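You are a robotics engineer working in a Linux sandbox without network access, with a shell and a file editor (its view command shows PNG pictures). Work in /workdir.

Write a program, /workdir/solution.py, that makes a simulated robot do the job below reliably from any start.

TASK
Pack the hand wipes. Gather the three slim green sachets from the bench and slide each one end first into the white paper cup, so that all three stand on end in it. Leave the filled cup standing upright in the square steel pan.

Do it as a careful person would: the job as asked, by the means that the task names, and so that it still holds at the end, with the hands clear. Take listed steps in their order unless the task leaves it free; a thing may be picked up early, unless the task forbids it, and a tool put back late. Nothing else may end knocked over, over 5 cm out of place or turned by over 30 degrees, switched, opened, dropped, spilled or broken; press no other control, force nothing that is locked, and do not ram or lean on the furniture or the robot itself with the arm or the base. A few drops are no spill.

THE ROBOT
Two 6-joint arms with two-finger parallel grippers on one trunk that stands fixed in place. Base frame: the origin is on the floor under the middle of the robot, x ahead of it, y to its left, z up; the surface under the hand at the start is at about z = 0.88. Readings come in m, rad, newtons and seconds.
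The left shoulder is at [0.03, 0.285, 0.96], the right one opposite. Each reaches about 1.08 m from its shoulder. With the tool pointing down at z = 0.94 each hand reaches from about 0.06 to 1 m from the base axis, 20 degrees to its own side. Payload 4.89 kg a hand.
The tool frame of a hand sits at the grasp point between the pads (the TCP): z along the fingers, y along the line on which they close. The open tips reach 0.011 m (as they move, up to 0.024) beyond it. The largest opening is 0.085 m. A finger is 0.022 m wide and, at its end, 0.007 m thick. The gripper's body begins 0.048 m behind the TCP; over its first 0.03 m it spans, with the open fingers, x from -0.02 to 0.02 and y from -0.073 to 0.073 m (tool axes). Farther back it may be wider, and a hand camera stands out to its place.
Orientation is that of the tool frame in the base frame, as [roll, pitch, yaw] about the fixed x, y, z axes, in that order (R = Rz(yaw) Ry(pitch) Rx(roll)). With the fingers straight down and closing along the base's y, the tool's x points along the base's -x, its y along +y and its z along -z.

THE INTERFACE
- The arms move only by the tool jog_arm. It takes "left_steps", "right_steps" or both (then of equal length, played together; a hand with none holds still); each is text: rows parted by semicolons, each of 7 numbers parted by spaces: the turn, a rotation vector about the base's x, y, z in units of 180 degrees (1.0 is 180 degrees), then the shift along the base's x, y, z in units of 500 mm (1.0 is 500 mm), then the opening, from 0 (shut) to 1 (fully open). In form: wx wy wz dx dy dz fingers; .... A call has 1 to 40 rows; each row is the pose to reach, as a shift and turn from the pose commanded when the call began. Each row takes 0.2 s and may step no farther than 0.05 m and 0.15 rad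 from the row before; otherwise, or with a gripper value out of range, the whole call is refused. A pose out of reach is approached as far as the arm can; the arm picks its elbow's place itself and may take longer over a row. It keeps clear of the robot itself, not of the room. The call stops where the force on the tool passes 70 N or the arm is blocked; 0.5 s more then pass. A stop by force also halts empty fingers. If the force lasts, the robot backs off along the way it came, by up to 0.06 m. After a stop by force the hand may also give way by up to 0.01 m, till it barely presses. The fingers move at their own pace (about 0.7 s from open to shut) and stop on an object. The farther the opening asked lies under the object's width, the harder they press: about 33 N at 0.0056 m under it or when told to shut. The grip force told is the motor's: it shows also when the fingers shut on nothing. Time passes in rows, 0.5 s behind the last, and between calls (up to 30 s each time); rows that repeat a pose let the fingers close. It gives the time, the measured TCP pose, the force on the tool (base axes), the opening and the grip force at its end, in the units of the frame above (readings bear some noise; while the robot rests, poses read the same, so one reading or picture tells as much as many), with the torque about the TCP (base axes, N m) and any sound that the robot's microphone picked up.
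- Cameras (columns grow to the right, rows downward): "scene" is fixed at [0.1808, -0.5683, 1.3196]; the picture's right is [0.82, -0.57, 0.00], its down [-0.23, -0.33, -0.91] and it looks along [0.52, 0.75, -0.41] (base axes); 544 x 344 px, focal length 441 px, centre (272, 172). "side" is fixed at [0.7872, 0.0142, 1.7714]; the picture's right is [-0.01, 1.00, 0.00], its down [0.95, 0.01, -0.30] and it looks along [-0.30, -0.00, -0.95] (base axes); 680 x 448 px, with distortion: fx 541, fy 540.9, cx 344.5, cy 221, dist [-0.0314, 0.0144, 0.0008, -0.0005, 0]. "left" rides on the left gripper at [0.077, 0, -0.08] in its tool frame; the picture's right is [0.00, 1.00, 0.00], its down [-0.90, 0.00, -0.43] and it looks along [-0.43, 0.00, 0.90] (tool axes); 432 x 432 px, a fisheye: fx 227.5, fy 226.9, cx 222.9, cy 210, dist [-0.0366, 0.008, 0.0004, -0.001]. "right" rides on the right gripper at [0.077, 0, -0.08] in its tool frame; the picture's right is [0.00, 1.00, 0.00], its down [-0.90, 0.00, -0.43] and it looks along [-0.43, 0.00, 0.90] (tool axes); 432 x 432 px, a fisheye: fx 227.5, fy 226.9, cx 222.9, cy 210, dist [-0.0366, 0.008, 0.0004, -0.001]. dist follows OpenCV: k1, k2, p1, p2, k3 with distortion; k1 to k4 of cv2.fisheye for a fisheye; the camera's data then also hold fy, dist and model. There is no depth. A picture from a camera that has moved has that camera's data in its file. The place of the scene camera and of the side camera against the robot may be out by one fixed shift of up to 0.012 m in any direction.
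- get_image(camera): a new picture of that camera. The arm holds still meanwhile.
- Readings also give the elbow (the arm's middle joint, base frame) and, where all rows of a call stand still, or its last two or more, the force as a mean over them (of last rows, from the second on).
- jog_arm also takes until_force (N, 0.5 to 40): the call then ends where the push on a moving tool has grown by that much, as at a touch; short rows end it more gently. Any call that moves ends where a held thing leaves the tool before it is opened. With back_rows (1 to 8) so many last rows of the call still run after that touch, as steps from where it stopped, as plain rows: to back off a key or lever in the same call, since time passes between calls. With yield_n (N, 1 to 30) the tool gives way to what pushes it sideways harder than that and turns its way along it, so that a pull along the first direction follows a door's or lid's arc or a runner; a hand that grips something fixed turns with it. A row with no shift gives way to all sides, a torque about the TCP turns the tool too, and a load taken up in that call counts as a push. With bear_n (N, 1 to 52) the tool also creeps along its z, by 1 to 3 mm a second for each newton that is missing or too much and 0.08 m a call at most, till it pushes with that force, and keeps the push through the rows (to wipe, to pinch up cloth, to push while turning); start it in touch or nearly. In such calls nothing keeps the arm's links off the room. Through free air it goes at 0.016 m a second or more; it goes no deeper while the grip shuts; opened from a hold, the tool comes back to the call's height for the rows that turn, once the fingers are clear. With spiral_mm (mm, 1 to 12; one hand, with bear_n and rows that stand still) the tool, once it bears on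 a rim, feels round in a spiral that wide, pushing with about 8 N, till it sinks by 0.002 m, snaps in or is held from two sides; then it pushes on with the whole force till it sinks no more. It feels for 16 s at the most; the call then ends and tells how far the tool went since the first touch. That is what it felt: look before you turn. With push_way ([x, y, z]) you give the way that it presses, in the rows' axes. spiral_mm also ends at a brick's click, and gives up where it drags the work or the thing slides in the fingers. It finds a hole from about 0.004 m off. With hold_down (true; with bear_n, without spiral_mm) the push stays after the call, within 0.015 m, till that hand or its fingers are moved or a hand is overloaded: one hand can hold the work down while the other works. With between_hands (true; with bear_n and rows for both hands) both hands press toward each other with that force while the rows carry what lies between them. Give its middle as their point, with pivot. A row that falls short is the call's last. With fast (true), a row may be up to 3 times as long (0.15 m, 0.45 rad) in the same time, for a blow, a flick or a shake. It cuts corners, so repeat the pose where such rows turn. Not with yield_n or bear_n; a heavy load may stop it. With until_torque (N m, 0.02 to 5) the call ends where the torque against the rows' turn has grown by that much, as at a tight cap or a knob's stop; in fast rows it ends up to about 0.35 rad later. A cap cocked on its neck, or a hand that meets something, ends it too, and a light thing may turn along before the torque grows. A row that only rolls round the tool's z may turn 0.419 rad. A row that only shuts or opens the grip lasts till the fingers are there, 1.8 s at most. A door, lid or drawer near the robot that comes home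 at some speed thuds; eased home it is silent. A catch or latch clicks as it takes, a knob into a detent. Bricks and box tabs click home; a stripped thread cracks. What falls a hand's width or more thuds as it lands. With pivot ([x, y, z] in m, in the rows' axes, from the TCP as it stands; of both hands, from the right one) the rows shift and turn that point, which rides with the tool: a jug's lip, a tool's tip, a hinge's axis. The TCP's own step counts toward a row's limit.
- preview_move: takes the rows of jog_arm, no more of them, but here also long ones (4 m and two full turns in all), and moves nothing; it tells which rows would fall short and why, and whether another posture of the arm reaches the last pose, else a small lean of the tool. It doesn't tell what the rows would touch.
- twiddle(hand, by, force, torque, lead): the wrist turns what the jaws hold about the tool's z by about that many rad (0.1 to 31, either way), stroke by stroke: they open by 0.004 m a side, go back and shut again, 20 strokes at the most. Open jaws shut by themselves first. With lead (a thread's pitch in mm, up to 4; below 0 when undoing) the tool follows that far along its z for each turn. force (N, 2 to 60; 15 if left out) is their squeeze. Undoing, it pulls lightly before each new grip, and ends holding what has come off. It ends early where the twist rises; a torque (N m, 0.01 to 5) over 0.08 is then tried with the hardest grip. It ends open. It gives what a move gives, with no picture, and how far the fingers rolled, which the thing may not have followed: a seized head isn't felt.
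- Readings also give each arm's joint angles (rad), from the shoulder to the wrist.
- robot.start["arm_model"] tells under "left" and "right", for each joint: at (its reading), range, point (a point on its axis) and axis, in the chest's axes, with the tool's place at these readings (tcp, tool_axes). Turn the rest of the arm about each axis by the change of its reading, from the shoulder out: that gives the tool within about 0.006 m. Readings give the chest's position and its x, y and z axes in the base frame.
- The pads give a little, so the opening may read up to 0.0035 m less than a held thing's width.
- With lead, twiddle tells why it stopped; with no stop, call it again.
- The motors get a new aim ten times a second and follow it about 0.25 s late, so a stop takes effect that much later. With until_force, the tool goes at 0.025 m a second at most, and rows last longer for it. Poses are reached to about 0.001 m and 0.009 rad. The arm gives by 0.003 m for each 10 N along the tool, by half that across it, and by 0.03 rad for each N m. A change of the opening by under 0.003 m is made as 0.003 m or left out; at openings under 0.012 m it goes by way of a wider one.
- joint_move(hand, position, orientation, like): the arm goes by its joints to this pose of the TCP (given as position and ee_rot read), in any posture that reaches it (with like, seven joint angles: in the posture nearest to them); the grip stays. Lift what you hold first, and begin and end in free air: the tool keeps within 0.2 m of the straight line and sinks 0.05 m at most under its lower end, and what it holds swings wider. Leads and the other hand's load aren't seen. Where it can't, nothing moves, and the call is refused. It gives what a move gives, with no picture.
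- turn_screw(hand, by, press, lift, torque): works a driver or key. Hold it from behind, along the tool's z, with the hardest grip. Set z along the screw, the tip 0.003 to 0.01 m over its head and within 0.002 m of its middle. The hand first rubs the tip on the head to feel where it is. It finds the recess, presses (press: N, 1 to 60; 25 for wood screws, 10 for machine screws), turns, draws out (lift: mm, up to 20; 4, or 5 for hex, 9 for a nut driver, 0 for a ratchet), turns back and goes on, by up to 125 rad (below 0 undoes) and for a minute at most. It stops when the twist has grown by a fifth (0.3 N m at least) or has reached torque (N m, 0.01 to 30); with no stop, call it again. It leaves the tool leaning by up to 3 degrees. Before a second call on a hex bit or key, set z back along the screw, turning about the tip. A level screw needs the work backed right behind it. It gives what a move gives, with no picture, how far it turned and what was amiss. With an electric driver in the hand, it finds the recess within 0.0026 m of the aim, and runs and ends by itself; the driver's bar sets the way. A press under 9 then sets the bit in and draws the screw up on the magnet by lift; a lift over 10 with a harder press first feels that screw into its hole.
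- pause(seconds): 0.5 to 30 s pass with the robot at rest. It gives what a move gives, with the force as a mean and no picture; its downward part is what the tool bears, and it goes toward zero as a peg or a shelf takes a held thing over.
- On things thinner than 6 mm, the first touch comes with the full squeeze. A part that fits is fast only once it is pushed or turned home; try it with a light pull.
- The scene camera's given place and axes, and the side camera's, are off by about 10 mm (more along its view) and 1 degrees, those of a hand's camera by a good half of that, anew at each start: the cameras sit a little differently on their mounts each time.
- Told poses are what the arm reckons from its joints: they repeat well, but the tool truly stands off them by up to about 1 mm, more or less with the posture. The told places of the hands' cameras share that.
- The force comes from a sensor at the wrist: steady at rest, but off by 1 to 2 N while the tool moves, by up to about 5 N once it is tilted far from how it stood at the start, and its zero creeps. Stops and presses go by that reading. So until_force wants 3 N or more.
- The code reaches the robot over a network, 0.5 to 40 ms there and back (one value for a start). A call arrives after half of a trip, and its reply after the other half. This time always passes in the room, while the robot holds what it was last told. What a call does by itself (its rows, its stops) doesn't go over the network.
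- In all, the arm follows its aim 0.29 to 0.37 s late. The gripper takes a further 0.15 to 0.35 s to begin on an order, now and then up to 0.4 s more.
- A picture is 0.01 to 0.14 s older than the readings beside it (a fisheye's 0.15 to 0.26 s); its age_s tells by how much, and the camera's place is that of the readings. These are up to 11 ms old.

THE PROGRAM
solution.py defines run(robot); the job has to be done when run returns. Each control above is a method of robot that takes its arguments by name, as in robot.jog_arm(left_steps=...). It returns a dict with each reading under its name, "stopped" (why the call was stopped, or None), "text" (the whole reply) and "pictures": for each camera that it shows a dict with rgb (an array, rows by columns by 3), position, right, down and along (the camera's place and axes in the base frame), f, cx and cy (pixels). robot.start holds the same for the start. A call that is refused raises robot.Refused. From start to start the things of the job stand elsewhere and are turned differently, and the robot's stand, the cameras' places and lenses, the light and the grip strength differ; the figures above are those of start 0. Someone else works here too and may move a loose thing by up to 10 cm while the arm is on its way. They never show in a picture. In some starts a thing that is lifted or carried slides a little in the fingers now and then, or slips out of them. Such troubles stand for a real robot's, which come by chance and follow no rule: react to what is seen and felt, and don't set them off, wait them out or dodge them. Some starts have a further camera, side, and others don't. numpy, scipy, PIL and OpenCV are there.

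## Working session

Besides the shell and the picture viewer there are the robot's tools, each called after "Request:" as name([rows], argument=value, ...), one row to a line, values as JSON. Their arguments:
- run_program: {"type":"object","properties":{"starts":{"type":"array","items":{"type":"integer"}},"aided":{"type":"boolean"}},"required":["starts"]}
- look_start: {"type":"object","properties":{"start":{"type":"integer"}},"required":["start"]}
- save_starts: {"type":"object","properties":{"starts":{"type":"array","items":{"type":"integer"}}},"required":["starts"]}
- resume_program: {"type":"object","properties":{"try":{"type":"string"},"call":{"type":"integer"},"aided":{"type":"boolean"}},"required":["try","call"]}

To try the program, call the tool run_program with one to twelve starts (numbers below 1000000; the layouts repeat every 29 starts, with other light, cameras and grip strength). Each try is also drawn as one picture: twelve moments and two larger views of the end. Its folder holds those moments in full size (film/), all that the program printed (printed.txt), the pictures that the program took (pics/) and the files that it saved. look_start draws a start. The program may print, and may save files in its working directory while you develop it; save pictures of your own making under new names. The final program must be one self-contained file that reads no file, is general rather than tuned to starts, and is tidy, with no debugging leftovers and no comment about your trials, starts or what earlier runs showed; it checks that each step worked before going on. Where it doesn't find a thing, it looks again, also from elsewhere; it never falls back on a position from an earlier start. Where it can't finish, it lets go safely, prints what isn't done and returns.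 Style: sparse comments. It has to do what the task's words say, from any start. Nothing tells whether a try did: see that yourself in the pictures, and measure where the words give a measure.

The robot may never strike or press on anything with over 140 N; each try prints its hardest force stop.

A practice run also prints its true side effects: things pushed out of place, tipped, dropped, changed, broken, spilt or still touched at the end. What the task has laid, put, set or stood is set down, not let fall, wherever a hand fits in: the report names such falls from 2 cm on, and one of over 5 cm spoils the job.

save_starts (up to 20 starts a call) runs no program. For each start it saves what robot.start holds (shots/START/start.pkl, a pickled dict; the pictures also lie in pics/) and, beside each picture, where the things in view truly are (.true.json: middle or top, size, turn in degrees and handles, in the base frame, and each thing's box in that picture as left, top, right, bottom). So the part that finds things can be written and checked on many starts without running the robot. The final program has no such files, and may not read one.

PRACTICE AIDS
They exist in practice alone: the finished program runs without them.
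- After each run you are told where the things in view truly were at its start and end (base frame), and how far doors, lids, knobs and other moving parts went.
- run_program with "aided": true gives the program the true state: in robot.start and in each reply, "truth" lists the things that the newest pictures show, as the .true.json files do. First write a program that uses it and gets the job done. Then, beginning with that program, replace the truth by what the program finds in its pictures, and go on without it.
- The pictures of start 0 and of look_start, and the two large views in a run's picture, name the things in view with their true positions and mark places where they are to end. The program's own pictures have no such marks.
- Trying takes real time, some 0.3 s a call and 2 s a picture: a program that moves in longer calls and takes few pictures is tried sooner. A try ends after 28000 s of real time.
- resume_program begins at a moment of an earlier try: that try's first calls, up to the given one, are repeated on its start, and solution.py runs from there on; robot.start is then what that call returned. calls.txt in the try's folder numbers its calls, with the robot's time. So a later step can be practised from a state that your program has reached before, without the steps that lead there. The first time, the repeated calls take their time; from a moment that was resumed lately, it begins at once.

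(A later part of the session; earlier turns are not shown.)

Request:
run_program(starts=[1,5,14,21,25], aided=true)

```text
start 1: the program ran to its end; ended at 469 s after 234 calls; force stops 0; side effects: none; picture: runs/017_start1/film.png
truly, at the start (base frame, m): wipe sachet middle [0.581, -0.17, 0.882], turned -90.0 degrees; wipes cup top [0.811, 0.084, 0.886], turned -29.0 degrees; wipe sachet middle [0.581, 0.01, 0.882], turned -90.0 degrees; wipe sachet middle [0.581, -0.08, 0.882], turned -90.0 degrees; paper cup middle [0.811, 0.084, 0.934], turned -29.0 degrees; steel pan top [0.637, 0.189, 0.884], turned -91.0 degrees; steel food pan middle [0.637, 0.189, 0.93], turned -91.0 degrees
truly, at the end (base frame, m): wipe sachet middle [0.638, 0.191, 0.938], turned -50.0 degrees; wipes cup top [0.637, 0.189, 0.89], turned 1.0 degrees; wipe sachet middle [0.646, 0.195, 0.938], turned 130.0 degrees; wipe sachet middle [0.642, 0.193, 0.938], turned 130.0 degrees; paper cup middle [0.637, 0.189, 0.938], turned 1.0 degrees; steel pan top [0.637, 0.189, 0.884], turned -91.0 degrees; steel food pan middle [0.637, 0.189, 0.93], turned -91.0 degrees; mug middle [0.82, -0.55, 0.927], turned -130.0 degrees; dish brush middle [0.615, -0.62, 0.9], turned -90.0 degrees; tumbler middle [0.81, -0.7, 0.926], turned -90.0 degrees; mug middle [0.96, -0.57, 0.927], turned -70.0 degrees; dial middle [0.8, -0.82, 0.928], turned to 0.0 degrees (shut 0.0, open 355.0); kitchen timer middle [0.8, -0.82, 0.897], turned -90.0 degrees; tumbler middle [0.95, -0.73, 0.926], turned -90.0 degrees; dinner plate middle [0.895, -0.33, 0.892], turned -90.0 degrees; sponge middle [0.615, -0.87, 0.896]
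truly, parts that move: supplies cabinet drawer slides from 0 (shut) to 475 (open) mm: 0 at the start, 0 to 0 on the way, 0 at the end; top utensil cabinet drawer slides from 0 (shut) to 475 (open) mm: 0 at the start, 0 to 0 on the way, 0 at the end; second utensil cabinet drawer slides from 0 (shut) to 475 (open) mm: 0 at the start, 0 to 0 on the way, 0 at the end; dial turns from 0 (shut) to 355 (open) degrees: 0 at the start, 0 to 0 on the way, 0 at the end
Looking again: the left arm was stopped: simulated slip.
Looking again: the left arm was stopped: simulated slip.
Looking again: the left arm was stopped: simulated slip.
Not done: only 2 of the 3 sachets are known to be in the cup.

start 5: the program ran to its end; ended at 540 s after 268 calls; force stops 0; side effects: none; picture: runs/017_start5/film.png
truly, at the start (base frame, m): wipe sachet middle [0.581, -0.22, 0.882], turned -90.0 degrees; wipes cup top [0.779, 0.022, 0.886], turned -46.0 degrees; wipe sachet middle [0.581, -0.04, 0.882], turned -90.0 degrees; wipe sachet middle [0.581, -0.13, 0.882], turned -90.0 degrees; paper cup middle [0.779, 0.022, 0.934], turned -46.0 degrees; steel pan top [0.632, 0.296, 0.884], turned 174.0 degrees; steel food pan middle [0.632, 0.296, 0.93], turned 174.0 degrees; top utensil cabinet drawer middle [0.738, 0.215, 0.749], slid to 0.0 (shut 0.0, open 0.475)
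truly, at the end (base frame, m): wipe sachet middle [0.637, 0.302, 0.938], turned -48.0 degrees; wipes cup top [0.633, 0.297, 0.89], turned -3.0 degrees; wipe sachet middle [0.64, 0.306, 0.939], turned 132.0 degrees; wipe sachet middle [0.644, 0.308, 0.939], turned 132.0 degrees; paper cup middle [0.633, 0.297, 0.938], turned -3.0 degrees; steel pan top [0.632, 0.296, 0.884], turned 174.0 degrees; steel food pan middle [0.632, 0.296, 0.93], turned 174.0 degrees; dish brush middle [0.615, -0.67, 0.9], turned -90.0 degrees; top utensil cabinet drawer middle [0.738, 0.215, 0.749], slid to 0.0 (shut 0.0, open 0.475)
truly, parts that move: top utensil cabinet drawer slides from 0 (shut) to 475 (open) mm: 0 at the start, 0 to 0 on the way, 0 at the end; supplies cabinet drawer slides from 0 (shut) to 475 (open) mm: 0 at the start, 0 to 0 on the way, 0 at the end; second utensil cabinet drawer slides from 0 (shut) to 475 (open) mm: 0 at the start, 0 to 0 on the way, 0 at the end; dial turns from 0 (shut) to 355 (open) degrees: 0 at the start, 0 to 0 on the way, 0 at the end
Looking again: the left arm was stopped: simulated slip.
Looking again: the left arm was stopped: simulated slip.
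Looking again: the sachet isn't in the fingers.
Not done: only 2 of the 3 sachets are known to be in the cup.

start 14: the program ran to its end; ended at 428 s after 219 calls; force stops 0; side effects: none; picture: runs/017_start14/film.png
truly, at the start (base frame, m): wipe sachet middle [0.681, -0.12, 0.882], turned -90.0 degrees; wipes cup top [0.851, 0.158, 0.886], turned -101.0 degrees; wipe sachet middle [0.681, 0.06, 0.882], turned -90.0 degrees; wipe sachet middle [0.681, -0.03, 0.882], turned -90.0 degrees; paper cup middle [0.851, 0.158, 0.934], turned -101.0 degrees; steel pan top [0.659, 0.292, 0.884], turned -11.0 degrees; steel food pan middle [0.659, 0.292, 0.93], turned -11.0 degrees
truly, at the end (base frame, m): wipe sachet middle [0.661, 0.299, 0.939], turned 141.0 degrees; wipes cup top [0.66, 0.294, 0.89], turned -71.0 degrees; wipe sachet middle [0.667, 0.307, 0.939], turned -39.0 degrees; wipe sachet middle [0.664, 0.303, 0.939], turned 141.0 degrees; paper cup middle [0.66, 0.294, 0.938], turned -71.0 degrees; steel pan top [0.659, 0.292, 0.884], turned -11.0 degrees; steel food pan middle [0.659, 0.292, 0.93], turned -11.0 degrees; dish brush middle [0.715, -0.57, 0.9], turned -90.0 degrees
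truly, parts that move: dial turns from 0 (shut) to 355 (open) degrees: 0 at the start, 0 to 0 on the way, 0 at the end; supplies cabinet drawer slides from 0 (shut) to 475 (open) mm: 0 at the start, 0 to 0 on the way, 0 at the end; top utensil cabinet drawer slides from 0 (shut) to 475 (open) mm: 0 at the start, 0 to 0 on the way, 0 at the end; second utensil cabinet drawer slides from 0 (shut) to 475 (open) mm: 0 at the start, 0 to 0 on the way, 0 at the end
Looking again: the left arm was stopped: simulated slip.
Looking again: the left arm was stopped: simulated slip.
Looking again: the left arm was stopped: simulated slip.

start 21: the program ran to its end; ended at 435 s after 219 calls; force stops 0; side effects: none; picture: runs/017_start21/film.png
truly, at the start (base frame, m): wipe sachet middle [0.631, -0.17, 0.882], turned -90.0 degrees; wipes cup top [0.839, 0.115, 0.886], turned -9.0 degrees; wipe sachet middle [0.631, 0.01, 0.882], turned -90.0 degrees; wipe sachet middle [0.631, -0.08, 0.882], turned -90.0 degrees; paper cup middle [0.839, 0.115, 0.934], turned -9.0 degrees; steel pan top [0.623, 0.163, 0.884], turned 32.0 degrees; steel food pan middle [0.623, 0.163, 0.93], turned 32.0 degrees; top utensil cabinet drawer middle [0.788, 0.265, 0.749], slid to 0.0 (shut 0.0, open 0.475)
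truly, at the end (base frame, m): wipe sachet middle [0.63, 0.171, 0.938], turned -53.0 degrees; wipes cup top [0.623, 0.164, 0.89], turned -11.0 degrees; wipe sachet middle [0.637, 0.175, 0.939], turned 127.0 degrees; wipe sachet middle [0.627, 0.168, 0.938], turned -53.0 degrees; paper cup middle [0.623, 0.164, 0.938], turned -11.0 degrees; steel pan top [0.623, 0.163, 0.884], turned 32.0 degrees; steel food pan middle [0.623, 0.163, 0.93], turned 32.0 degrees; dish brush middle [0.665, -0.62, 0.9], turned -90.0 degrees
truly, parts that move: top utensil cabinet drawer slides from 0 (shut) to 475 (open) mm: 0 at the start, 0 to 0 on the way, 0 at the end; supplies cabinet drawer slides from 0 (shut) to 475 (open) mm: 0 at the start, 0 to 0 on the way, 0 at the end; second utensil cabinet drawer slides from 0 (shut) to 475 (open) mm: 0 at the start, 0 to 0 on the way, 0 at the end
Looking again: the left arm was stopped: simulated slip.
Looking again: the left arm was stopped: simulated slip.
Looking again: the left arm was stopped: simulated slip.

start 25: the program ran to its end; ended at 1159 s after 538 calls; force stops 0; side effects: none; picture: runs/017_start25/film.png
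truly, at the start (base frame, m): wipe sachet middle [0.631, -0.17, 0.882], turned -90.0 degrees; wipes cup top [0.844, 0.152, 0.886], turned -10.0 degrees; wipe sachet middle [0.631, 0.01, 0.882], turned -90.0 degrees; wipe sachet middle [0.631, -0.08, 0.882], turned -90.0 degrees; paper cup middle [0.844, 0.152, 0.934], turned -10.0 degrees; steel pan top [0.628, 0.146, 0.884], turned -57.0 degrees; steel food pan middle [0.628, 0.146, 0.93], turned -57.0 degrees
truly, at the end (base frame, m): wipe sachet middle [0.697, 0.053, 0.882], turned -156.0 degrees; wipes cup top [0.844, 0.152, 0.886], turned -10.0 degrees; wipe sachet middle [0.858, 0.144, 0.935], turned 61.0 degrees; wipe sachet middle [0.812, 0.068, 0.882], turned 47.0 degrees; paper cup middle [0.844, 0.152, 0.934], turned -10.0 degrees; steel pan top [0.624, 0.155, 0.884], turned -57.0 degrees; steel food pan middle [0.624, 0.155, 0.93], turned -57.0 degrees; fork middle [0.992, -0.138, 0.883], turned -88.0 degrees; fork middle [1.0, -0.172, 0.883], turned -93.0 degrees; steel mixing bowl middle [1.13, -0.04, 0.942], turned -90.0 degrees
truly, parts that move: supplies cabinet drawer slides from 0 (shut) to 475 (open) mm: 0 at the start, 0 to 0 on the way, 0 at the end; top utensil cabinet drawer slides from 0 (shut) to 475 (open) mm: 0 at the start, 0 to 0 on the way, 0 at the end; second utensil cabinet drawer slides from 0 (shut) to 475 (open) mm: 0 at the start, 0 to 0 on the way, 0 at the end
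Looking again: the left arm was stopped: simulated slip.
Looking again: the left arm was stopped: simulated slip.
Looking again: the left arm was stopped: simulated slip.
Looking again: the right arm was stopped: it fell short.
Looking again: the right arm was stopped: it fell short.
Looking again: the right arm was stopped: it fell short.
Looking again: the right arm was stopped: it fell short.
Looking again: the right arm was stopped: it fell short.
Looking again: the right arm was stopped: it fell short.
Looking again: the right arm was stopped: it fell short.
Looking again: the right arm was stopped: it fell short.
Looking again: the right arm was stopped: it fell short.
Looking again: the right arm was stopped: it fell short.
Looking again: the right arm was stopped: it fell short.
Stopped: too many setbacks.
Not done: only 1 of the 3 sachets are known to be in the cup.
Not done: the filled cup wasn't seen standing in the pan.
```

```bash
cd /workdir && ls && wc -l p_*.py x_*.py && ls runs | tail -20
```

```text
__pycache__
base.py
build.sh
data.py
edit.py
exp1.py
exp2.py
final.py
mont.py
mounts.pkl
old.py
p_arm.py
p_head.py
p_job.py
p_plan.py
p_see.py
p_see2.py
pics
runs
shots
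showrec.py
slip.sh
solution.py
start0
summ.py
t1.py
t10.py
t11.py
t12.py
t13.py
t14.py
t15.py
t16.py
t17.py
t18.py
t2.py
t3.py
t4.py
t5.py
t6.py
t7.py
t8.py
t9.py
t_kin.py
v
v1.py
v2.py
v3.py
v4.py
x_aided.py
x_dev.py
x_slip.py
  195 p_arm.py
   54 p_head.py
  426 p_job.py
  112 p_plan.py
  280 p_see.py
   72 p_see2.py
  163 x_aided.py
   42 x_dev.py
   30 x_slip.py
 1374 total
015_start148
015_start149
015_start150
015_start151
015_start152
016_start1
016_start10
016_start12
016_start14
016_start18
016_start21
016_start25
016_start3
016_start5
016_start8
017_start1
017_start14
017_start21
017_start25
017_start5
```

```bash
cd /workdir && cat p_head.py p_arm.py p_plan.py
```

```text
"""Stand three wipe sachets in the paper cup, then stand the cup in the steel pan."""
from contextlib import suppress
from itertools import product

import cv2
import numpy as np
from scipy import ndimage
from scipy.optimize import least_squares
from scipy.spatial import cKDTree
from scipy.spatial.transform import Rotation

BENCH_Z = 0.88
SACHET_L, SACHET_W, SACHET_T = 0.098, 0.041, 0.004
CUP_H, CUP_R, CUP_LIP, CUP_BORE, CUP_FOOT_R, CUP_FLOOR = 0.108, 0.040, 0.003, 0.033, 0.028, 0.006
PAN_H, PAN_HALF, PAN_LIP, PAN_CORNER, PAN_FLOOR = 0.100, np.array([0.088, 0.081]), 0.0105, 0.027, 0.004
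MAX_OPENING, PAD_HALF, CAMERA_AT = 0.085, 0.011, np.array([0.077, 0.0, -0.08])
PICK_OPENING, PINCH_OPENING, RELEASE_OPENING, CUP_OPENING = 0.052, 0.036, 0.044, 0.068
OVERHANG, PUSH, TRAVEL_Z, COST_LIMIT = 0.007, 0.05, 1.10, 12
AREA = (0.40, 1.15, -0.55, 0.65)
AHEAD, LEFT, UP = np.eye(3)
rad = np.radians


class Setback(Exception):
    """A step didn't work, or a thing isn't where it was."""


class Stuck(Exception):
    """The job can't be carried on."""


def unit(v):
    return v / np.linalg.norm(v, axis=-1, keepdims=True)


def turn(rotvec):
    return Rotation.from_rotvec(rotvec).as_matrix()


def turn_between(a, b):
    return Rotation.from_matrix(b @ a.T).as_rotvec()


def heading(azimuth):
    return np.array([np.cos(azimuth), np.sin(azimuth), 0.0])


def at_height(p, z):
    return np.array([p[0], p[1], z])


def wrap(angle, period=2 * np.pi):
    return (angle + period / 2) % period - period / 2


# ---------------------------------------------------------------- arms

def aim(azimuth, tilt, camera_up):
    """Tool axes for fingers leaning toward an azimuth, closing level, the camera over or under them."""
    z = heading(azimuth) * np.sin(tilt) - UP * np.cos(tilt)
    x = (heading(azimuth) * np.cos(tilt) + UP * np.sin(tilt)) * (1 if camera_up else -1)
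    return np.column_stack([x, np.cross(z, x), z])


def tip_reach(opening):
    return np.interp(opening, [0.0, 0.02, 0.041, 0.05, 0.06, 0.085],
                     [0.0244, 0.0241, 0.0227, 0.0215, 0.0192, 0.0113])


def hand_balls(opening):
    """Balls (x, y, z, radius) that fill the gripper and its camera; the first four are the fingers."""
    half, tip = opening / 2, tip_reach(opening)
    side = [(half + 0.003, tip - 0.010, 0.011), (half + 0.005, tip - 0.028, 0.012),
            (half + 0.010, tip - 0.045, 0.015), (half + 0.018, tip - 0.061, 0.015),
            (half / 2 + 0.037, -0.064, 0.015), (0.053, -0.085, 0.016), (half / 2 + 0.012, -0.062, 0.02),
            (0.022, -0.09, 0.028)]
    balls = [(0, s * y, z, r) for y, z, r in side for s in (1, -1)]
    balls += [(0, 0, z, 0.042) for z in (-0.115, -0.145, -0.175, -0.205)]
    balls += [(0.083, 0, -0.092, 0.025), (0.052, 0, -0.112, 0.02)]
    return np.array(balls)


class Link:
    """The robot together with its newest readings."""

    def __init__(self, robot):
        self.robot, self.now = robot, robot.start

    def call(self, name, **args):
        reply = getattr(self.robot, name)(**args)
        self.now = {**self.now, **reply}
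        return reply


class Arm:
    ROLL_LIMIT = 2.96

    def __init__(self, link, name):
        self.link, self.name = link, name
        self.side = 1 if name == "left" else -1
        self.opening = min(self.width, MAX_OPENING)
        self.goal_p, self.goal_R = self.p, self.R
        self.mount = np.zeros(6)
        model = link.now["arm_model"][name]
        point, axis = np.array(model["point"]), np.array(model["axis"])
        tcp, tool_z = np.array(model["tcp"]), np.array(model["tool_axes"])[2]
        across = axis[1]

        def flat(v):
            return np.linalg.norm(v - across * (v @ across))

        self.hand_length = (tcp - point[5]) @ tool_z
        wrist = tcp - self.hand_length * tool_z
        self.base = np.array(link.now["chest position"]) + at_height(point[0], point[1][2])
        self.offset = (wrist - point[0]) @ across
        self.upper, self.fore = flat(point[3] - point[1]), flat(point[4] - point[3])
        self.wrist_length = flat(wrist - point[4])

    def reading(self, key):
        return self.link.now[f"{self.name}_{key}"]

    @property
    def p(self):
        return np.array(self.reading("position"))

    @property
    def R(self):
        return Rotation.from_euler("xyz", self.reading("ee_rot")).as_matrix()

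    @property
    def width(self):
        return self.reading("gripper_width")

    def wrist_axes(self, p, tool_z):
        wrist = p - self.hand_length * tool_z
        d = wrist - self.base
        plane = np.arctan2(d[1], d[0]) - np.arcsin(np.clip(self.offset / np.hypot(d[0], d[1]), -1, 1))
        across = heading(plane + np.pi / 2)
        return wrist, across, unit(np.cross(tool_z, across))

    def posture(self, p, R):
        """Spare reach (below 0 if the pose can't be taken), wrist roll, and balls that fill wrist and forearm."""
        wrist, across, out = self.wrist_axes(p, R[:, 2])
        roll = np.arctan2(np.cross(-out, R[:, 0]) @ R[:, 2], -out @ R[:, 0])
        knuckle = wrist - self.wrist_length * out
        fore_end = knuckle - self.offset * across
        d = fore_end - self.base
        span = np.linalg.norm(d)
        spare = min(self.upper + self.fore - 0.006 - span, span - 0.2)
        forward = np.cross(across, UP)
        if abs(roll) > self.ROLL_LIMIT or abs(R[:, 2] @ across) > 0.85 or out @ forward < 0.2:
            spare = min(spare, -0.01)
        along = np.clip((span ** 2 + self.upper ** 2 - self.fore ** 2) / (2 * span), -self.upper, self.upper)
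        elbow = self.base + d / span * along + np.cross(d / span, across) * np.sqrt(self.upper ** 2 - along ** 2)
        beyond = -0.2 * self.offset * across
        centres = [wrist, wrist - 0.025 * R[:, 2], knuckle, knuckle - 0.025 * out, (knuckle + fore_end) / 2,
                   fore_end + beyond] + [fore_end + (elbow - fore_end) * f for f in (0.15, 0.3, 0.45)]
        return spare, roll, np.column_stack([centres, np.full(len(centres), 0.052)])

    def balls(self, p, R, opening):
        spare, _, links = self.posture(p, R)
        hand = hand_balls(opening)
        return spare, np.vstack([np.column_stack([hand[:, :3] @ R.T + p, hand[:, 3]]), links])

    def between(self, p0, R0, p1, R1, fractions):
        """Poses on the straight way; a large turn goes the way round that the wrist's range allows."""
        roll0, roll1 = self.posture(p0, R0)[1], self.posture(p1, R1)[1]
        halfway = self.posture((p0 + p1) / 2, turn(turn_between(R0, R1) / 2) @ R0)[1]
        direct = abs(roll1 - roll0) < 2 and abs(halfway - (roll0 + roll1) / 2) < 0.7
        poses = []
        for f in fractions:
            p = p0 + (p1 - p0) * f
            if direct:
                R = turn(turn_between(R0, R1) * f) @ R0
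            else:
                z = unit(R0[:, 2] * (1 - f) + R1[:, 2] * f)
                x = turn(z * (roll0 + (roll1 - roll0) * f)) @ -self.wrist_axes(p, z)[2]
                R = np.column_stack([x, np.cross(z, x), z])
            poses.append((p, R))
        return poses

    def move(self, p=None, R=None, opening=None, stride=0.04, rest=0, **guard):
        """Go straight to a pose, easing in and out. True if nothing stopped the move."""
        p0, R0 = self.goal_p, self.goal_R
        p = p0 if p is None else np.asarray(p, float)
        R = R0 if R is None else R
        if opening is not None:
            self.opening = opening
        probe = self.between(p0, R0, p, R, np.linspace(0, 1, 13))
        angle = 12 * max(np.linalg.norm(turn_between(a[1], b[1])) for a, b in zip(probe, probe[1:]))
        length = max(np.linalg.norm(p - p0) / stride, angle / min(0.125, 4 * stride))
        count = int(np.ceil(length)) + (2 if length > 1 and not guard else 0) or 1
        pace = np.ones(count)
        if count > 3 and not guard:
            pace[[0, -1]], pace[[1, -2]] = 0.3, 0.7
        poses = self.between(p0, R0, p, R, np.cumsum(pace) / pace.sum()) + [(p, R)] * rest
        for i in range(0, len(poses), 40):
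            if not self.play(poses[i:i + 40], **guard):
                return False
        return True

    def play(self, poses, **guard):
        p0, R0 = self.goal_p, self.goal_R
        rows = [[*turn_between(R0, R) / np.pi, *(p - p0) / 0.5, self.opening / MAX_OPENING] for p, R in poses]
        text = "; ".join(" ".join(f"{v:.6f}" for v in row) for row in rows)
        reply = self.link.call("jog_arm", **{f"{self.name}_steps": text}, **guard)
        self.goal_p, self.goal_R = poses[-1]
        missed = (np.linalg.norm(self.p - self.goal_p) > 0.005
                  or np.linalg.norm(turn_between(self.R, self.goal_R)) > 0.03)
        if reply["stopped"] or missed:
            self.goal_p = self.p
            if np.linalg.norm(turn_between(R0, self.goal_R)) > 1e-6 or np.linalg.norm(turn_between(R0, self.R)) > 0.03:
                self.goal_R = self.R
            return False
        return True

    def go(self, *args, **how):
        if not self.move(*args, **how):
            raise Setback(f"the {self.name} arm was stopped: {self.link.now['stopped'] or 'it fell short'}")

    def rise(self, z):
        """Lift the tool to a height, drawing it back where it would leave the arm's reach."""
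        if self.goal_p[2] < z - 0.002:
            inward = unit(at_height(self.base - self.goal_p, 0))
            targets = [at_height(self.goal_p, z) + inward * back for back in np.arange(0, 0.15, 0.01)]
            self.move(next((p for p in targets if self.posture(p, self.goal_R)[0] > 0), targets[0]), stride=0.025)

    def feel(self, p, R=None, force=4, stride=0.005):
        """Go slowly toward a pose until something is touched. Gives the way that was left."""
        self.move(p, R, stride=stride, until_force=force)
        return np.linalg.norm(self.p - p)

    def grip(self, opening):
        self.move(opening=opening, rest=3)

    def look(self, reply=None):
        reply = reply or self.link.call("get_image", camera=self.name)
        return Shot(reply["pictures"][self.name], self.mount, self.p, self.R, self.width)

    def look_from(self, camera, azimuth, tilt, camera_up):
        """Take a picture from a place, turned as near to an azimuth as the arm allows."""
        for extra in rad([0, -15, 15, -30, 30, -45, 45]):
            R = aim(azimuth + extra, tilt, camera_up)
            p = camera - R @ CAMERA_AT
            if self.posture(p, R)[0] > 0:
                self.rise(min(p[2], TRAVEL_Z))
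                self.go(p, R, MAX_OPENING, rest=2)
                return [self.look()]
        return []

# ---------------------------------------------------------------- shapes and plans

def ring(centre, radius, z, count):
    a = np.arange(count) * 2 * np.pi / count
    return np.column_stack([centre[0] + radius * np.cos(a), centre[1] + radius * np.sin(a), np.full(count, z)])


def pan_outline(pan, inset, z, spacing=0.006):
    """Points round the pan (x, y, yaw), so far inside its outer edge."""
    corner = max(PAN_CORNER - inset, 0.008)
    half = PAN_HALF - inset - corner
    points = []
    for k, (sx, sy) in enumerate([(1, 1), (-1, 1), (-1, -1), (1, -1)]):
        a = k * np.pi / 2 + np.linspace(0, np.pi / 2, 7)
        points += list(half * (sx, sy) + corner * np.column_stack([np.cos(a), np.sin(a)]))
    points = np.array(points + points[:1])
    run = np.r_[0, np.cumsum(np.linalg.norm(np.diff(points, axis=0), axis=1))]
    s = np.linspace(0, run[-1], int(0.6 / spacing), endpoint=False)
    flat = np.column_stack([np.interp(s, run, points[:, 0]), np.interp(s, run, points[:, 1]), np.full(len(s), z)])
    return flat @ turn(UP * pan[2]).T + at_height(pan, 0)


def cup_hull(cup, foot_z):
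    return np.vstack([ring(cup, CUP_FOOT_R + (CUP_R - CUP_FOOT_R) * f, foot_z + CUP_H * f, 28)
                      for f in np.linspace(0, 1, 10)])


def pan_hull(pan):
    walls = [pan_outline(pan, 0.025 - 0.014 * f, BENCH_Z + PAN_H * f, 0.01) for f in np.linspace(0, 1, 9)]
    return np.vstack(walls + [pan_outline(pan, 0, BENCH_Z + PAN_H)])


def sachet_hull(sachet):
    return face_outline()[0] @ sachet_axes(sachet[2]).T + at_height(sachet, BENCH_Z)


def finger_edges(opening):
    """Points on the outer edges of both fingers, in the tool frame."""
    back = np.linspace(0, 0.04, 21)
    out = opening / 2 + np.interp(back, [0, 0.016, 0.04], [0.007, 0.008, 0.014])
    return np.vstack([np.column_stack([np.full(len(back), x), s * out, tip_reach(opening) - back])
                      for x in (-PAD_HALF, 0, PAD_HALF) for s in (1, -1)])


def hold_frame(hold):
    """Origin and axes, in the tool frame, of a sachet held as (pitch, overhang, sink).

    The origin is the middle of the held end's under edge; the axes run along, across and out of its face.
    """
    pitch, overhang, sink = hold[:3]
    along = np.array([-np.cos(pitch), 0.0, np.sin(pitch)])
    face = np.array([-np.sin(pitch), 0.0, -np.cos(pitch)])
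    corner = np.array([PAD_HALF, 0.0, tip_reach(SACHET_W)])
    return corner - along * overhang - face * sink, np.column_stack([along, np.cross(face, along), face])


def tip_pose(point, azimuth, tilt, opening):
    """Tool pose that has the low corners of the leaning fingertips on both sides of a point."""
    R = aim(azimuth, tilt, False)
    return point - R @ np.array([PAD_HALF, 0.0, tip_reach(opening)]), R


def pick_pose(sachet, azimuth, tilt):
    return tip_pose(at_height(sachet, BENCH_Z) - heading(azimuth) * (SACHET_L / 2 - OVERHANG), azimuth, tilt, SACHET_W)


def insert_pose(cup, azimuth, hold, packed):
    """Tool pose with the held sachet as deep in the cup as the fingers fit, and the gap left under it.

    Each sachet leans away from the hand, onto the earlier ones, so the near side stays free for the next.
    """
    far, lean = heading(azimuth), rad(4.5 + 2.25 * packed)
    along, face = -far * np.sin(lean) - UP * np.cos(lean), -far * np.cos(lean) + UP * np.sin(lean)
    origin, axes = hold_frame(hold)
    R = np.column_stack([along, np.cross(face, along), face]) @ axes.T
    foot = at_height(cup, BENCH_Z + CUP_FLOOR) + far * (0.007 - 0.0045 * packed)
    p = foot - along * SACHET_L - R @ origin
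    fingers = finger_edges(RELEASE_OPENING) @ R.T + p
    wide = np.linalg.norm(fingers[:, :2] - cup[:2], axis=1) > CUP_BORE - 0.0025
    gap = max(0.004, BENCH_Z + CUP_H + 0.001 - fingers[wide, 2].min())
    return p + UP * gap, R, gap


def cup_pose(cup, foot_z, azimuth, tilt):
    """Tool pose with the cup's rim high on the pads."""
    R = aim(azimuth, tilt, True)
    return at_height(cup, foot_z + CUP_H) - R @ np.array([0.004, 0.0, -0.008]), R


class Room:
    """What an arm has to keep clear of: the bench, known things, and less certain clutter points."""

    def __init__(self, things, clutter):
        self.things, self.clutter = cKDTree(np.vstack(things)), cKDTree(clutter)

    def cost(self, arm, poses, opening):
        spare, gap, crowd = np.inf, np.inf, 0
        for p, R in poses:
            reach, balls = arm.balls(p, R, opening)
            if reach < 0:
                return np.inf
            near = self.things.query(balls[:, :3], distance_upper_bound=0.1)[0] - balls[:, 3]
            bench = balls[6:, 2] - balls[6:, 3] - BENCH_Z
            spare, gap = min(spare, reach), min(gap, near.min(), 3 * bench.min())
            crowd = max(crowd, self.clutter.query_ball_point(balls[:, :3], balls[:, 3] + 0.008, return_length=True).sum())
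        return (max(0.0, 0.025 - gap) * 100 + max(0.0, 0.006 - gap) * 1000 + max(0.0, 0.025 - spare) * 60
                + 0.4 * np.sqrt(crowd))


def line(p, R, way, count=6):
    return [(p + way * f, R) for f in np.linspace(0, 1, count)]
```

```bash
cd /workdir && cat p_job.py
```

```text
# ---------------------------------------------------------------- the job

# Camera places (ahead of and outward from the sachets, height), each with the tool's azimuth, tilt and camera side.
VIEWS = [((-0.02, 0.40, 1.27), 0, 10, False), ((-0.10, 0.12, 1.22), 0, 20, False),
         ((-0.04, -0.03, 1.16), -30, 15, False), ((-0.05, -0.02, 1.20), -50, 15, True),
         ((0.15, 0.12, 1.30), -40, 30, True), ((0.15, 0.32, 1.28), -20, 25, True)]
RIM_FOUND, RIM_SURE = 0.35, 0.5


class Job:
    def __init__(self, robot):
        self.link = Link(robot)
        self.arms = [Arm(self.link, name) for name in ("left", "right")]
        self.arm = None
        self.sachets, self.stray, self.cup, self.pan = [], None, None, None
        self.middle = (self.arms[0].p + self.arms[1].p) / 2 + AHEAD * 0.1
        self.shots, self.clutter = [], np.zeros((0, 3))
        self.packed, self.lost, self.lean, self.taken_at, self.blocked = 0, 0, None, None, []
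        self.stowed = False

    @property
    def foot_z(self):
        return BENCH_Z + PAN_FLOOR * (np.linalg.norm(self.cup[:2] - self.pan[:2]) < 0.06)

    def use(self, arm):
        """Work with this arm, the other one out of the way."""
        for other in self.arms:
            if other is not arm and other.goal_p[1] * other.side < 0.5:
                other.rise(1.16)
                other.go([0.40, 0.52 * other.side, 1.2], aim(0, 0, False))
        self.arm = arm

    # ------------------------------------------------------------ finding things

    def survey(self, arm, middle):
        self.use(arm)
        arm.rise(1.18)
        shots = []
        for (ahead, out, z), azimuth, tilt, camera_up in VIEWS:
            camera = np.array([middle[0] + ahead, middle[1] + out * arm.side, z])
            shots += arm.look_from(camera, rad(azimuth) * arm.side, rad(tilt), camera_up)
        return shots

    def calibrate(self):
        """Find the sachets and, from them, how each hand's camera sits on its mount."""
        rough = find_sachets([arm.look(self.link.robot.start) for arm in self.arms], AREA)
        if rough:
            self.middle = at_height(np.median(rough, axis=0), 0)
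        for arm in reversed(self.arms):
            for shift in (0, 0.15, -0.15, 0.3, -0.3):
                shots = self.survey(arm, self.middle + LEFT * shift)
                arm.mount[:] = 0
                for _ in range(2):
                    rough = find_sachets(shots, AREA)[:3]
                    shares = fit_sachets(shots, rough, calibrate=True)[1] if rough else [0]
                if np.median(shares) > 0.55:
                    break
        return shots

    def locate(self, find, shots):
        """Search the bench for a rim. A doubtful find is looked at from close by."""
        place, score = find(shots, AREA)
        if score > RIM_SURE:
            return place, score
        for azimuth in rad([-25, -65]) * self.arm.side:
            shots = shots + self.arm.look_from(at_height(place, 1.25) - heading(azimuth) * 0.13, azimuth, rad(45), True)
        return find(shots, AREA)

    def read_bench(self, shots, missing):
        """Take the places of the missing things from pictures. Gives those that are still missing."""
        missing = set(missing)
        for name, find, least in (("cup", find_cup, RIM_FOUND), ("pan", find_pan, RIM_FOUND + 0.1)):
            if name in missing:
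                place, score = self.locate(find, shots)
                if score > least:
                    setattr(self, name, place)
                    missing.remove(name)
        if "cup" not in missing:
            for shot in shots:
                shot.hide(ring(self.cup, CUP_R, BENCH_Z + CUP_H, 16))
            rough = find_sachets(shots, AREA)
            for place, share in zip(*fit_sachets(shots, rough)) if rough else ():
                if share > 0.45 and all(np.linalg.norm(place[:2] - other[:2]) > 0.02 for other in self.sachets):
                    self.sachets.append(place)
            if len(self.sachets) < 3 - self.packed:
                self.stray = find_stray(shots, AREA, [(self.cup, CUP_BORE)] + [(s, 0.06) for s in self.sachets])
            if self.stray is not None or len(self.sachets) >= 3 - self.packed - self.lost:
                missing.discard("sachets")
        self.note(shots)
        return missing

    def take_stock(self, shots):
        """Bring the places of things up to date, from more and more viewpoints until all are seen."""
        self.sachets, self.stray, missing = [], None, {"cup", "pan", "sachets"}
        if shots:
            missing = self.read_bench(shots, missing)
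        for outward, arm in product((0, 0.15), self.arms):
            if missing:
                missing = self.read_bench(self.survey(arm, self.middle + LEFT * outward * arm.side), missing)
        if missing & {"cup", "pan"}:
            raise Stuck(f"no {' or '.join(sorted(missing - {'sachets'}))} is seen standing on the bench")
        self.lost = max(0, 3 - self.packed - len(self.sachets) - (self.stray is not None))

    def note(self, shots):
        """Keep the left hand's pictures, and the clutter round the cup that they show."""
        self.shots += shots if self.arm is self.arms[0] else []
        if self.cup is not None and self.pan is not None:
            points = find_clutter(self.shots, box_round(self.cup, 0.16))
            self.clutter = points[(np.linalg.norm(points[:, :2] - self.cup[:2], axis=1) > CUP_R + 0.008)
                                  & (np.linalg.norm(points[:, :2] - self.pan[:2], axis=1) > PAN_HALF.max() + 0.02)]

    def sight_cup(self, shot, search=False):
        """Check the cup's place in a picture. Gives how far it has moved."""
        place, score = fit_rim([shot], cup_rim(self.foot_z + CUP_H), self.cup)
        if search and score < RIM_SURE:
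            place, score = max((place, score), find_cup([shot], box_round(self.cup, 0.13)), key=lambda f: f[1])
        if score < RIM_FOUND:
            raise Setback("the cup isn't where it was")
        shift, self.cup = np.linalg.norm(place[:2] - self.cup[:2]), place
        self.note([shot])
        return shift

    def sight_sachet(self, expected, leeway):
        (place,), (share,) = fit_sachets([self.arm.look()], [expected])
        if share < 0.5 or np.linalg.norm(place[:2] - expected[:2]) > leeway:
            raise Setback("the sachet isn't where it was")
        return place

    # ------------------------------------------------------------ planning

    def plan_insert(self, arm, hold):
        room = Room([pan_hull(self.pan)], self.clutter)
        azimuths = rad(np.arange(-90, 91, 10)) if self.lean is None else self.lean + rad(np.arange(-32, 33, 8))
        options = []
        for azimuth in azimuths:
            p, R, _ = insert_pose(self.cup, azimuth, hold, self.packed + self.lost)
            cost = (room.cost(arm, line(p, R, UP * 0.11, 4), SACHET_W) + 0.3 * abs(azimuth)
                    + 0.5 * max(0, abs(arm.posture(p, R)[1]) - 2.75))
            options.append((cost + (0 if self.lean is None else 15 * (azimuth - self.lean) ** 2), azimuth))
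        return min(options)

    def room_round(self, sachet):
        others = [sachet_hull(other) for other in self.sachets if other is not sachet]
        return Room([pan_hull(self.pan), cup_hull(self.cup, BENCH_Z)] + others, self.clutter)

    def plan_pick(self):
        options = []
        for arm, tilt in product(self.arms, rad([43, 38, 32])):
            insertion = self.plan_insert(arm, (tilt, OVERHANG, 0))[0] + 4 * (rad(43) - tilt) + 0.6 * (arm.side < 0)
            for sachet in self.sachets:
                room = self.room_round(sachet)
                for azimuth, back in product(sachet[2] + np.array([0, np.pi]), (0, 0.05)):
                    p, R = pick_pose(sachet, azimuth, tilt)
                    way = UP * 0.11 - heading(azimuth) * back
                    cost = insertion + room.cost(arm, line(p, R, way), PICK_OPENING) + 4 * back + self.shunned(p, R)
                    options.append((cost, arm, sachet, azimuth, tilt, way))
        return cheapest(options)

    def plan_push(self, room, points, z):
        """A level stroke of the shut fingers that meets these points broadside and takes them into the open."""
        middle, options = points.mean(0), []
        for direction, offset in product(rad(np.arange(0, 360, 20)), (0, -0.03, 0.03)):
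            way, side = heading(direction), heading(direction + np.pi / 2)
            along, across = (points - middle) @ way, (points - middle) @ side
            gaps = [room.things.query(points + way * shift)[0].min() for shift in np.linspace(0, PUSH, 6)]
            lane = np.abs(across - offset) < 0.015
            if across.min() < offset < across.max() and min(gaps) > min(gaps[0], 0.015) - 0.002:
                start = at_height(middle, z) + side * offset + way * (along[lane].min() - 0.02)
                worth = (40 * min(gaps[-1], 0.06) + 20 * np.ptp(across) - 20 * abs(offset)
                         - 100 * max(0, self.middle[0] - (middle + way * PUSH)[0]))
                for arm, azimuth, tilt in product(self.arms, rad([-80, -40, 0, 40, 80]), rad([10, 35])):
                    p, R = tip_pose(start, azimuth, tilt, 0)
                    stroke = way * (PUSH + 0.01)
                    poses = line(p, R, UP * 0.11, 4) + line(p + stroke, R, UP * 0.11, 3) + [(p + stroke / 2, R)]
                    options.append((room.cost(arm, poses, 0) + 4 - worth + self.shunned(p, R), arm, p, R, stroke))
        return cheapest(options)

    def plan_stow(self):
        room, options = Room([pan_hull(self.pan)], self.clutter), []
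        for arm, tilt in product(self.arms, rad([20, 30, 40, 50])):
            ends = []
            for azimuth in rad(np.arange(-80, 81, 10)):
                p, R = cup_pose(self.pan, BENCH_Z + PAN_FLOOR, azimuth, tilt)
                ends.append((0.3 * room.cost(arm, line(p, R, UP * 0.12, 2), MAX_OPENING), azimuth, arm.posture(p, R)[1]))
            for azimuth in rad(np.arange(-80, 81, 10)):
                p, R = cup_pose(self.cup, self.foot_z, azimuth, tilt)
                cost = (room.cost(arm, line(p, R, UP * 0.125, 4), MAX_OPENING) + abs(tilt - rad(30))
                        + 0.6 * (arm.side < 0) + 0.3 * abs(azimuth) + self.shunned(p, R))
                roll = arm.posture(p, R)[1]
                options += [(cost + more + 0.3 * abs(end - azimuth), arm, azimuth, end, tilt)
                            for more, end, end_roll in ends if abs(end_roll - roll) < 1.5]
        return cheapest(options)

    def shunned(self, p, R):
        """A cost for poses like those at which a grasp failed."""
        return sum(3.0 for q, S in self.blocked
                   if np.linalg.norm(p - q) < 0.02 and np.linalg.norm(turn_between(R, S)) < 0.4)

    # ------------------------------------------------------------ the steps

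    def push(self, sachet):
        """Push a cramped sachet into the open or, given none, the stray one over."""
        points, z = (self.stray, 0.02) if sachet is None else (sachet_hull(sachet), 0.0015)
        plan = self.plan_push(self.room_round(sachet), points, BENCH_Z + z)
        if plan is None:
            raise Stuck("there is no room to get at a sachet")
        arm, p, R, stroke = plan
        self.blocked.append((p, R))
        self.use(arm)
        arm.rise(TRAVEL_Z)
        arm.go(at_height(p, TRAVEL_Z), R, 0)
        arm.go(p + UP * 0.11)
        if arm.feel(p, force=3) < 0.004:
            arm.feel(arm.goal_p + stroke)

    def pick(self, arm, sachet, azimuth, tilt, way):
        """Pinch one end of a sachet by its edges and lift it."""
        self.use(arm)
        p, R = pick_pose(sachet, azimuth, tilt)
        self.blocked.append((p, R))
        arm.rise(TRAVEL_Z)
        arm.go(at_height(p + way, TRAVEL_Z), R, PICK_OPENING)
        arm.go(p + way, rest=2)
        place = self.sight_sachet(np.array([*sachet[:2], azimuth]), 0.012)
        p, R = pick_pose(place, place[2], tilt)
        arm.go(p + way, R)
        if arm.feel(p + way / 4, force=5) > 0.005:
            raise Setback("something is in the way to the sachet")
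        self.sight_sachet(place, 0.006)
        if arm.feel(p + UP * 0.006) > 0.004:
            raise Setback("something is in the way to the sachet")
        if arm.feel(p - UP * 0.007, force=3, stride=0.002) < 0.001:
            arm.move(p)
        arm.grip(PINCH_OPENING)
        self.taken_at = p, R, way, PICK_OPENING
        self.check_grip(SACHET_W, 0.003, "the sachet")
        self.blocked.pop()
        arm.go(p + way / 4, stride=0.015)
        arm.go(p + way)
        self.check_grip(SACHET_W, 0.003, "the sachet")
        self.sachets = [other for other in self.sachets if other is not sachet]
        return np.array([tilt, OVERHANG, 0])

    def check_grip(self, width, leeway, thing):
        if abs(self.arm.width - width) > leeway:
            raise Setback(f"{thing} isn't in the fingers")

    def watch_sachet(self, hold):
        """A picture with the held sachet masked, and how that sits in the fingers now."""
        self.check_grip(SACHET_W, 0.003, "the sachet")
        shot = self.arm.look()
        for sachet in self.sachets:
            shot.hide(sachet_hull(sachet))
        hold, green = fit_hold(shot, hold)
        if green < 0.5:
            raise Setback("the sachet doesn't sit right in the fingers")
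        shot.hide(held_corners(shot, hold))
        return shot, hold

    def insert(self, hold):
        """Slide the held sachet end first into the cup and let it go."""
        arm, before = self.arm, self.packed + self.lost
        arm.rise(1.06)
        for _ in range(3):
            cost, azimuth = self.plan_insert(arm, hold)
            if cost > COST_LIMIT:
                raise Setback("this hand can't reach into the cup")
            p, R, gap = insert_pose(self.cup, azimuth, hold, before)
            arm.go(p + UP * (CUP_H - CUP_FLOOR - gap + 0.02) - heading(azimuth) * 0.085, R, rest=2)
            shot, hold = self.watch_sachet(hold)
            if self.sight_cup(shot, search=True) < 0.015:
                break
        p, R, gap = insert_pose(self.cup, azimuth, hold, before)
        lift = UP * (CUP_H - CUP_FLOOR - gap + 0.02)
        arm.go(p + lift, R, rest=2)
        shot = arm.look()
        shot.hide(held_corners(shot, hold))
        self.sight_cup(shot)
        p, R, _ = insert_pose(self.cup, azimuth, hold, before)
        arm.go(p + lift, R)
        short = arm.feel(p)
        self.check_grip(SACHET_W, 0.003, "the sachet")
        if short > 0.006:
            raise Setback("the sachet doesn't slide into the cup")
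        for _ in range(2):
            arm.grip(RELEASE_OPENING)
            arm.go(arm.goal_p + UP * 0.004)
            # Narrow the fingers again before they leave, or they may carry the cup along by its mouth.
            arm.grip(PINCH_OPENING)
            if arm.width < PINCH_OPENING + 0.002:
                break
        else:
            raise Setback("the sachet doesn't sink into the cup")
        self.taken_at = None
        arm.go(p + UP * 0.05, stride=0.015)
        arm.go(p + UP * 0.06 - heading(azimuth) * 0.02, opening=MAX_OPENING, rest=4)
        shot = arm.look()
        self.packed, self.lean = self.packed + 1, azimuth
        self.sight_cup(shot)
        if green_inside(shot, self.cup, BENCH_Z + CUP_H) < 0.03:
            self.packed = 0
            raise Setback("no sachet is seen in the cup")

    def grasp_cup(self):
        plan = self.plan_stow()
        if plan is None:
            raise Setback("there is no room to take the cup")
        arm, azimuth, end, tilt = plan
        self.use(arm)
        arm.rise(TRAVEL_Z)
        for height in (0.11, 0.045):
            p, R = cup_pose(self.cup, self.foot_z, azimuth, tilt)
            arm.go(p + UP * height, R, MAX_OPENING, rest=2)
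            self.sight_cup(arm.look())
        p, R = cup_pose(self.cup, self.foot_z, azimuth, tilt)
        self.blocked.append((p, R))
        arm.go(p + UP * 0.045)
        if arm.feel(p) > 0.005:
            raise Setback("something is in the way to the cup")
        arm.grip(CUP_OPENING)
        self.taken_at = p, R, UP * 0.125, MAX_OPENING
        self.check_grip(0.074, 0.005, "the cup")
        self.blocked.pop()
        arm.go(p + UP * 0.125, stride=0.02)
        return end, tilt

    def look_past_cup(self, p):
        """A picture with the held cup masked; `p` is where the tool is, less the cup's place."""
        self.check_grip(0.074, 0.005, "the cup")
        shot = self.arm.look()
        foot = shot.p - p
        shot.hide(cup_hull(foot, foot[2])[::9])
        return shot

    def set_cup_down(self, azimuth, tilt):
        """Carry the held cup over the pan, lower it onto the floor and let it go."""
        arm, floor = self.arm, BENCH_Z + PAN_FLOOR
        grasp, R = cup_pose((0, 0), 0, azimuth, tilt)
        for short in (0.135, 0.09):
            arm.go(at_height(self.pan, floor + 0.121) + grasp - heading(azimuth) * short, R, stride=0.025, rest=2)
            shot = self.look_past_cup(grasp)
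            place, score = find_pan([shot], box_round(self.pan, 0.13))
            if score > RIM_SURE:
                break
        else:
            raise Setback("the pan isn't where it was")
        self.pan, p = place, at_height(place, floor) + grasp
        if min(arm.posture(q, R)[0] for q in (p, p + UP * 0.121)) < 0:
            raise Setback("this hand can't reach the pan")
        arm.go(p + UP * 0.121, stride=0.025)
        if arm.feel(p + UP * 0.02, force=3) < 0.004:
            arm.feel(p - UP * 0.01, force=3, stride=0.003)
        if not -0.008 < arm.p[2] - p[2] < 0.025:
            raise Setback("the cup doesn't come to stand on the pan's floor")
        if fit_rim([self.look_past_cup(grasp)], pan_rim(), self.pan, turning=True)[1] < 0.3:
            raise Setback("the pan isn't round the cup")
        arm.grip(MAX_OPENING)
        self.taken_at = None
        arm.go(p + UP * 0.1, stride=0.02, rest=2)
        shot = arm.look()
        place, score = fit_rim([shot], cup_rim(floor + CUP_H), self.pan, 0.012)
        self.stowed = score > RIM_FOUND and green_inside(shot, place, floor + CUP_H) > 0.03
        arm.go(p + UP * 0.17 - heading(azimuth) * 0.08)

    def let_go(self):
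        """Put what is held back where it was taken, and lift the hand clear."""
        arm = self.arm
        if self.taken_at and arm.width > arm.opening + 0.001:
            p, R, way, opening = self.taken_at
            if np.linalg.norm(at_height(arm.p - p, 0)) > 0.01:
                arm.rise(TRAVEL_Z + 0.01)
                arm.move(at_height(p + way, TRAVEL_Z + 0.01), R, stride=0.025)
                arm.move(p + way, stride=0.02)
            if arm.feel(p - UP * 0.002, force=3) > 0.025:
                raise Stuck("what the hand holds can't be put back")
            arm.grip(opening)
            arm.move(p + way, stride=0.02)
        self.taken_at = None
        arm.rise(TRAVEL_Z)

    def pack(self):
        while self.sachets:
            plan = self.plan_pick()
            if plan is None:
                self.push(self.sachets[0])
                return
            self.insert(self.pick(*plan))

    def work(self):
        shots = self.calibrate()
        for _ in range(14):
            try:
                self.take_stock(shots)
                if self.stray is not None:
                    self.push(None)
                elif self.sachets:
                    self.pack()
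                else:
                    self.set_cup_down(*self.grasp_cup())
                    return
            except Setback as setback:
                print(f"Looking again: {setback}.")
                self.let_go()
            shots = []
        raise Stuck("too many setbacks")


def cheapest(options):
    cost, *choice = min(options, key=lambda option: option[0], default=(np.inf,))
    return choice if cost < COST_LIMIT else None


def run(robot):
    job = Job(robot)
    try:
        job.work()
    except (Setback, Stuck, robot.Refused) as trouble:
        print(f"Stopped: {trouble}.")
        with suppress(Stuck, robot.Refused):
            job.let_go()
    if job.packed < 3:
        print(f"Not done: only {job.packed} of the 3 sachets are known to be in the cup.")
    if not job.stowed:
        print("Not done: the filled cup wasn't seen standing in the pan.")
```

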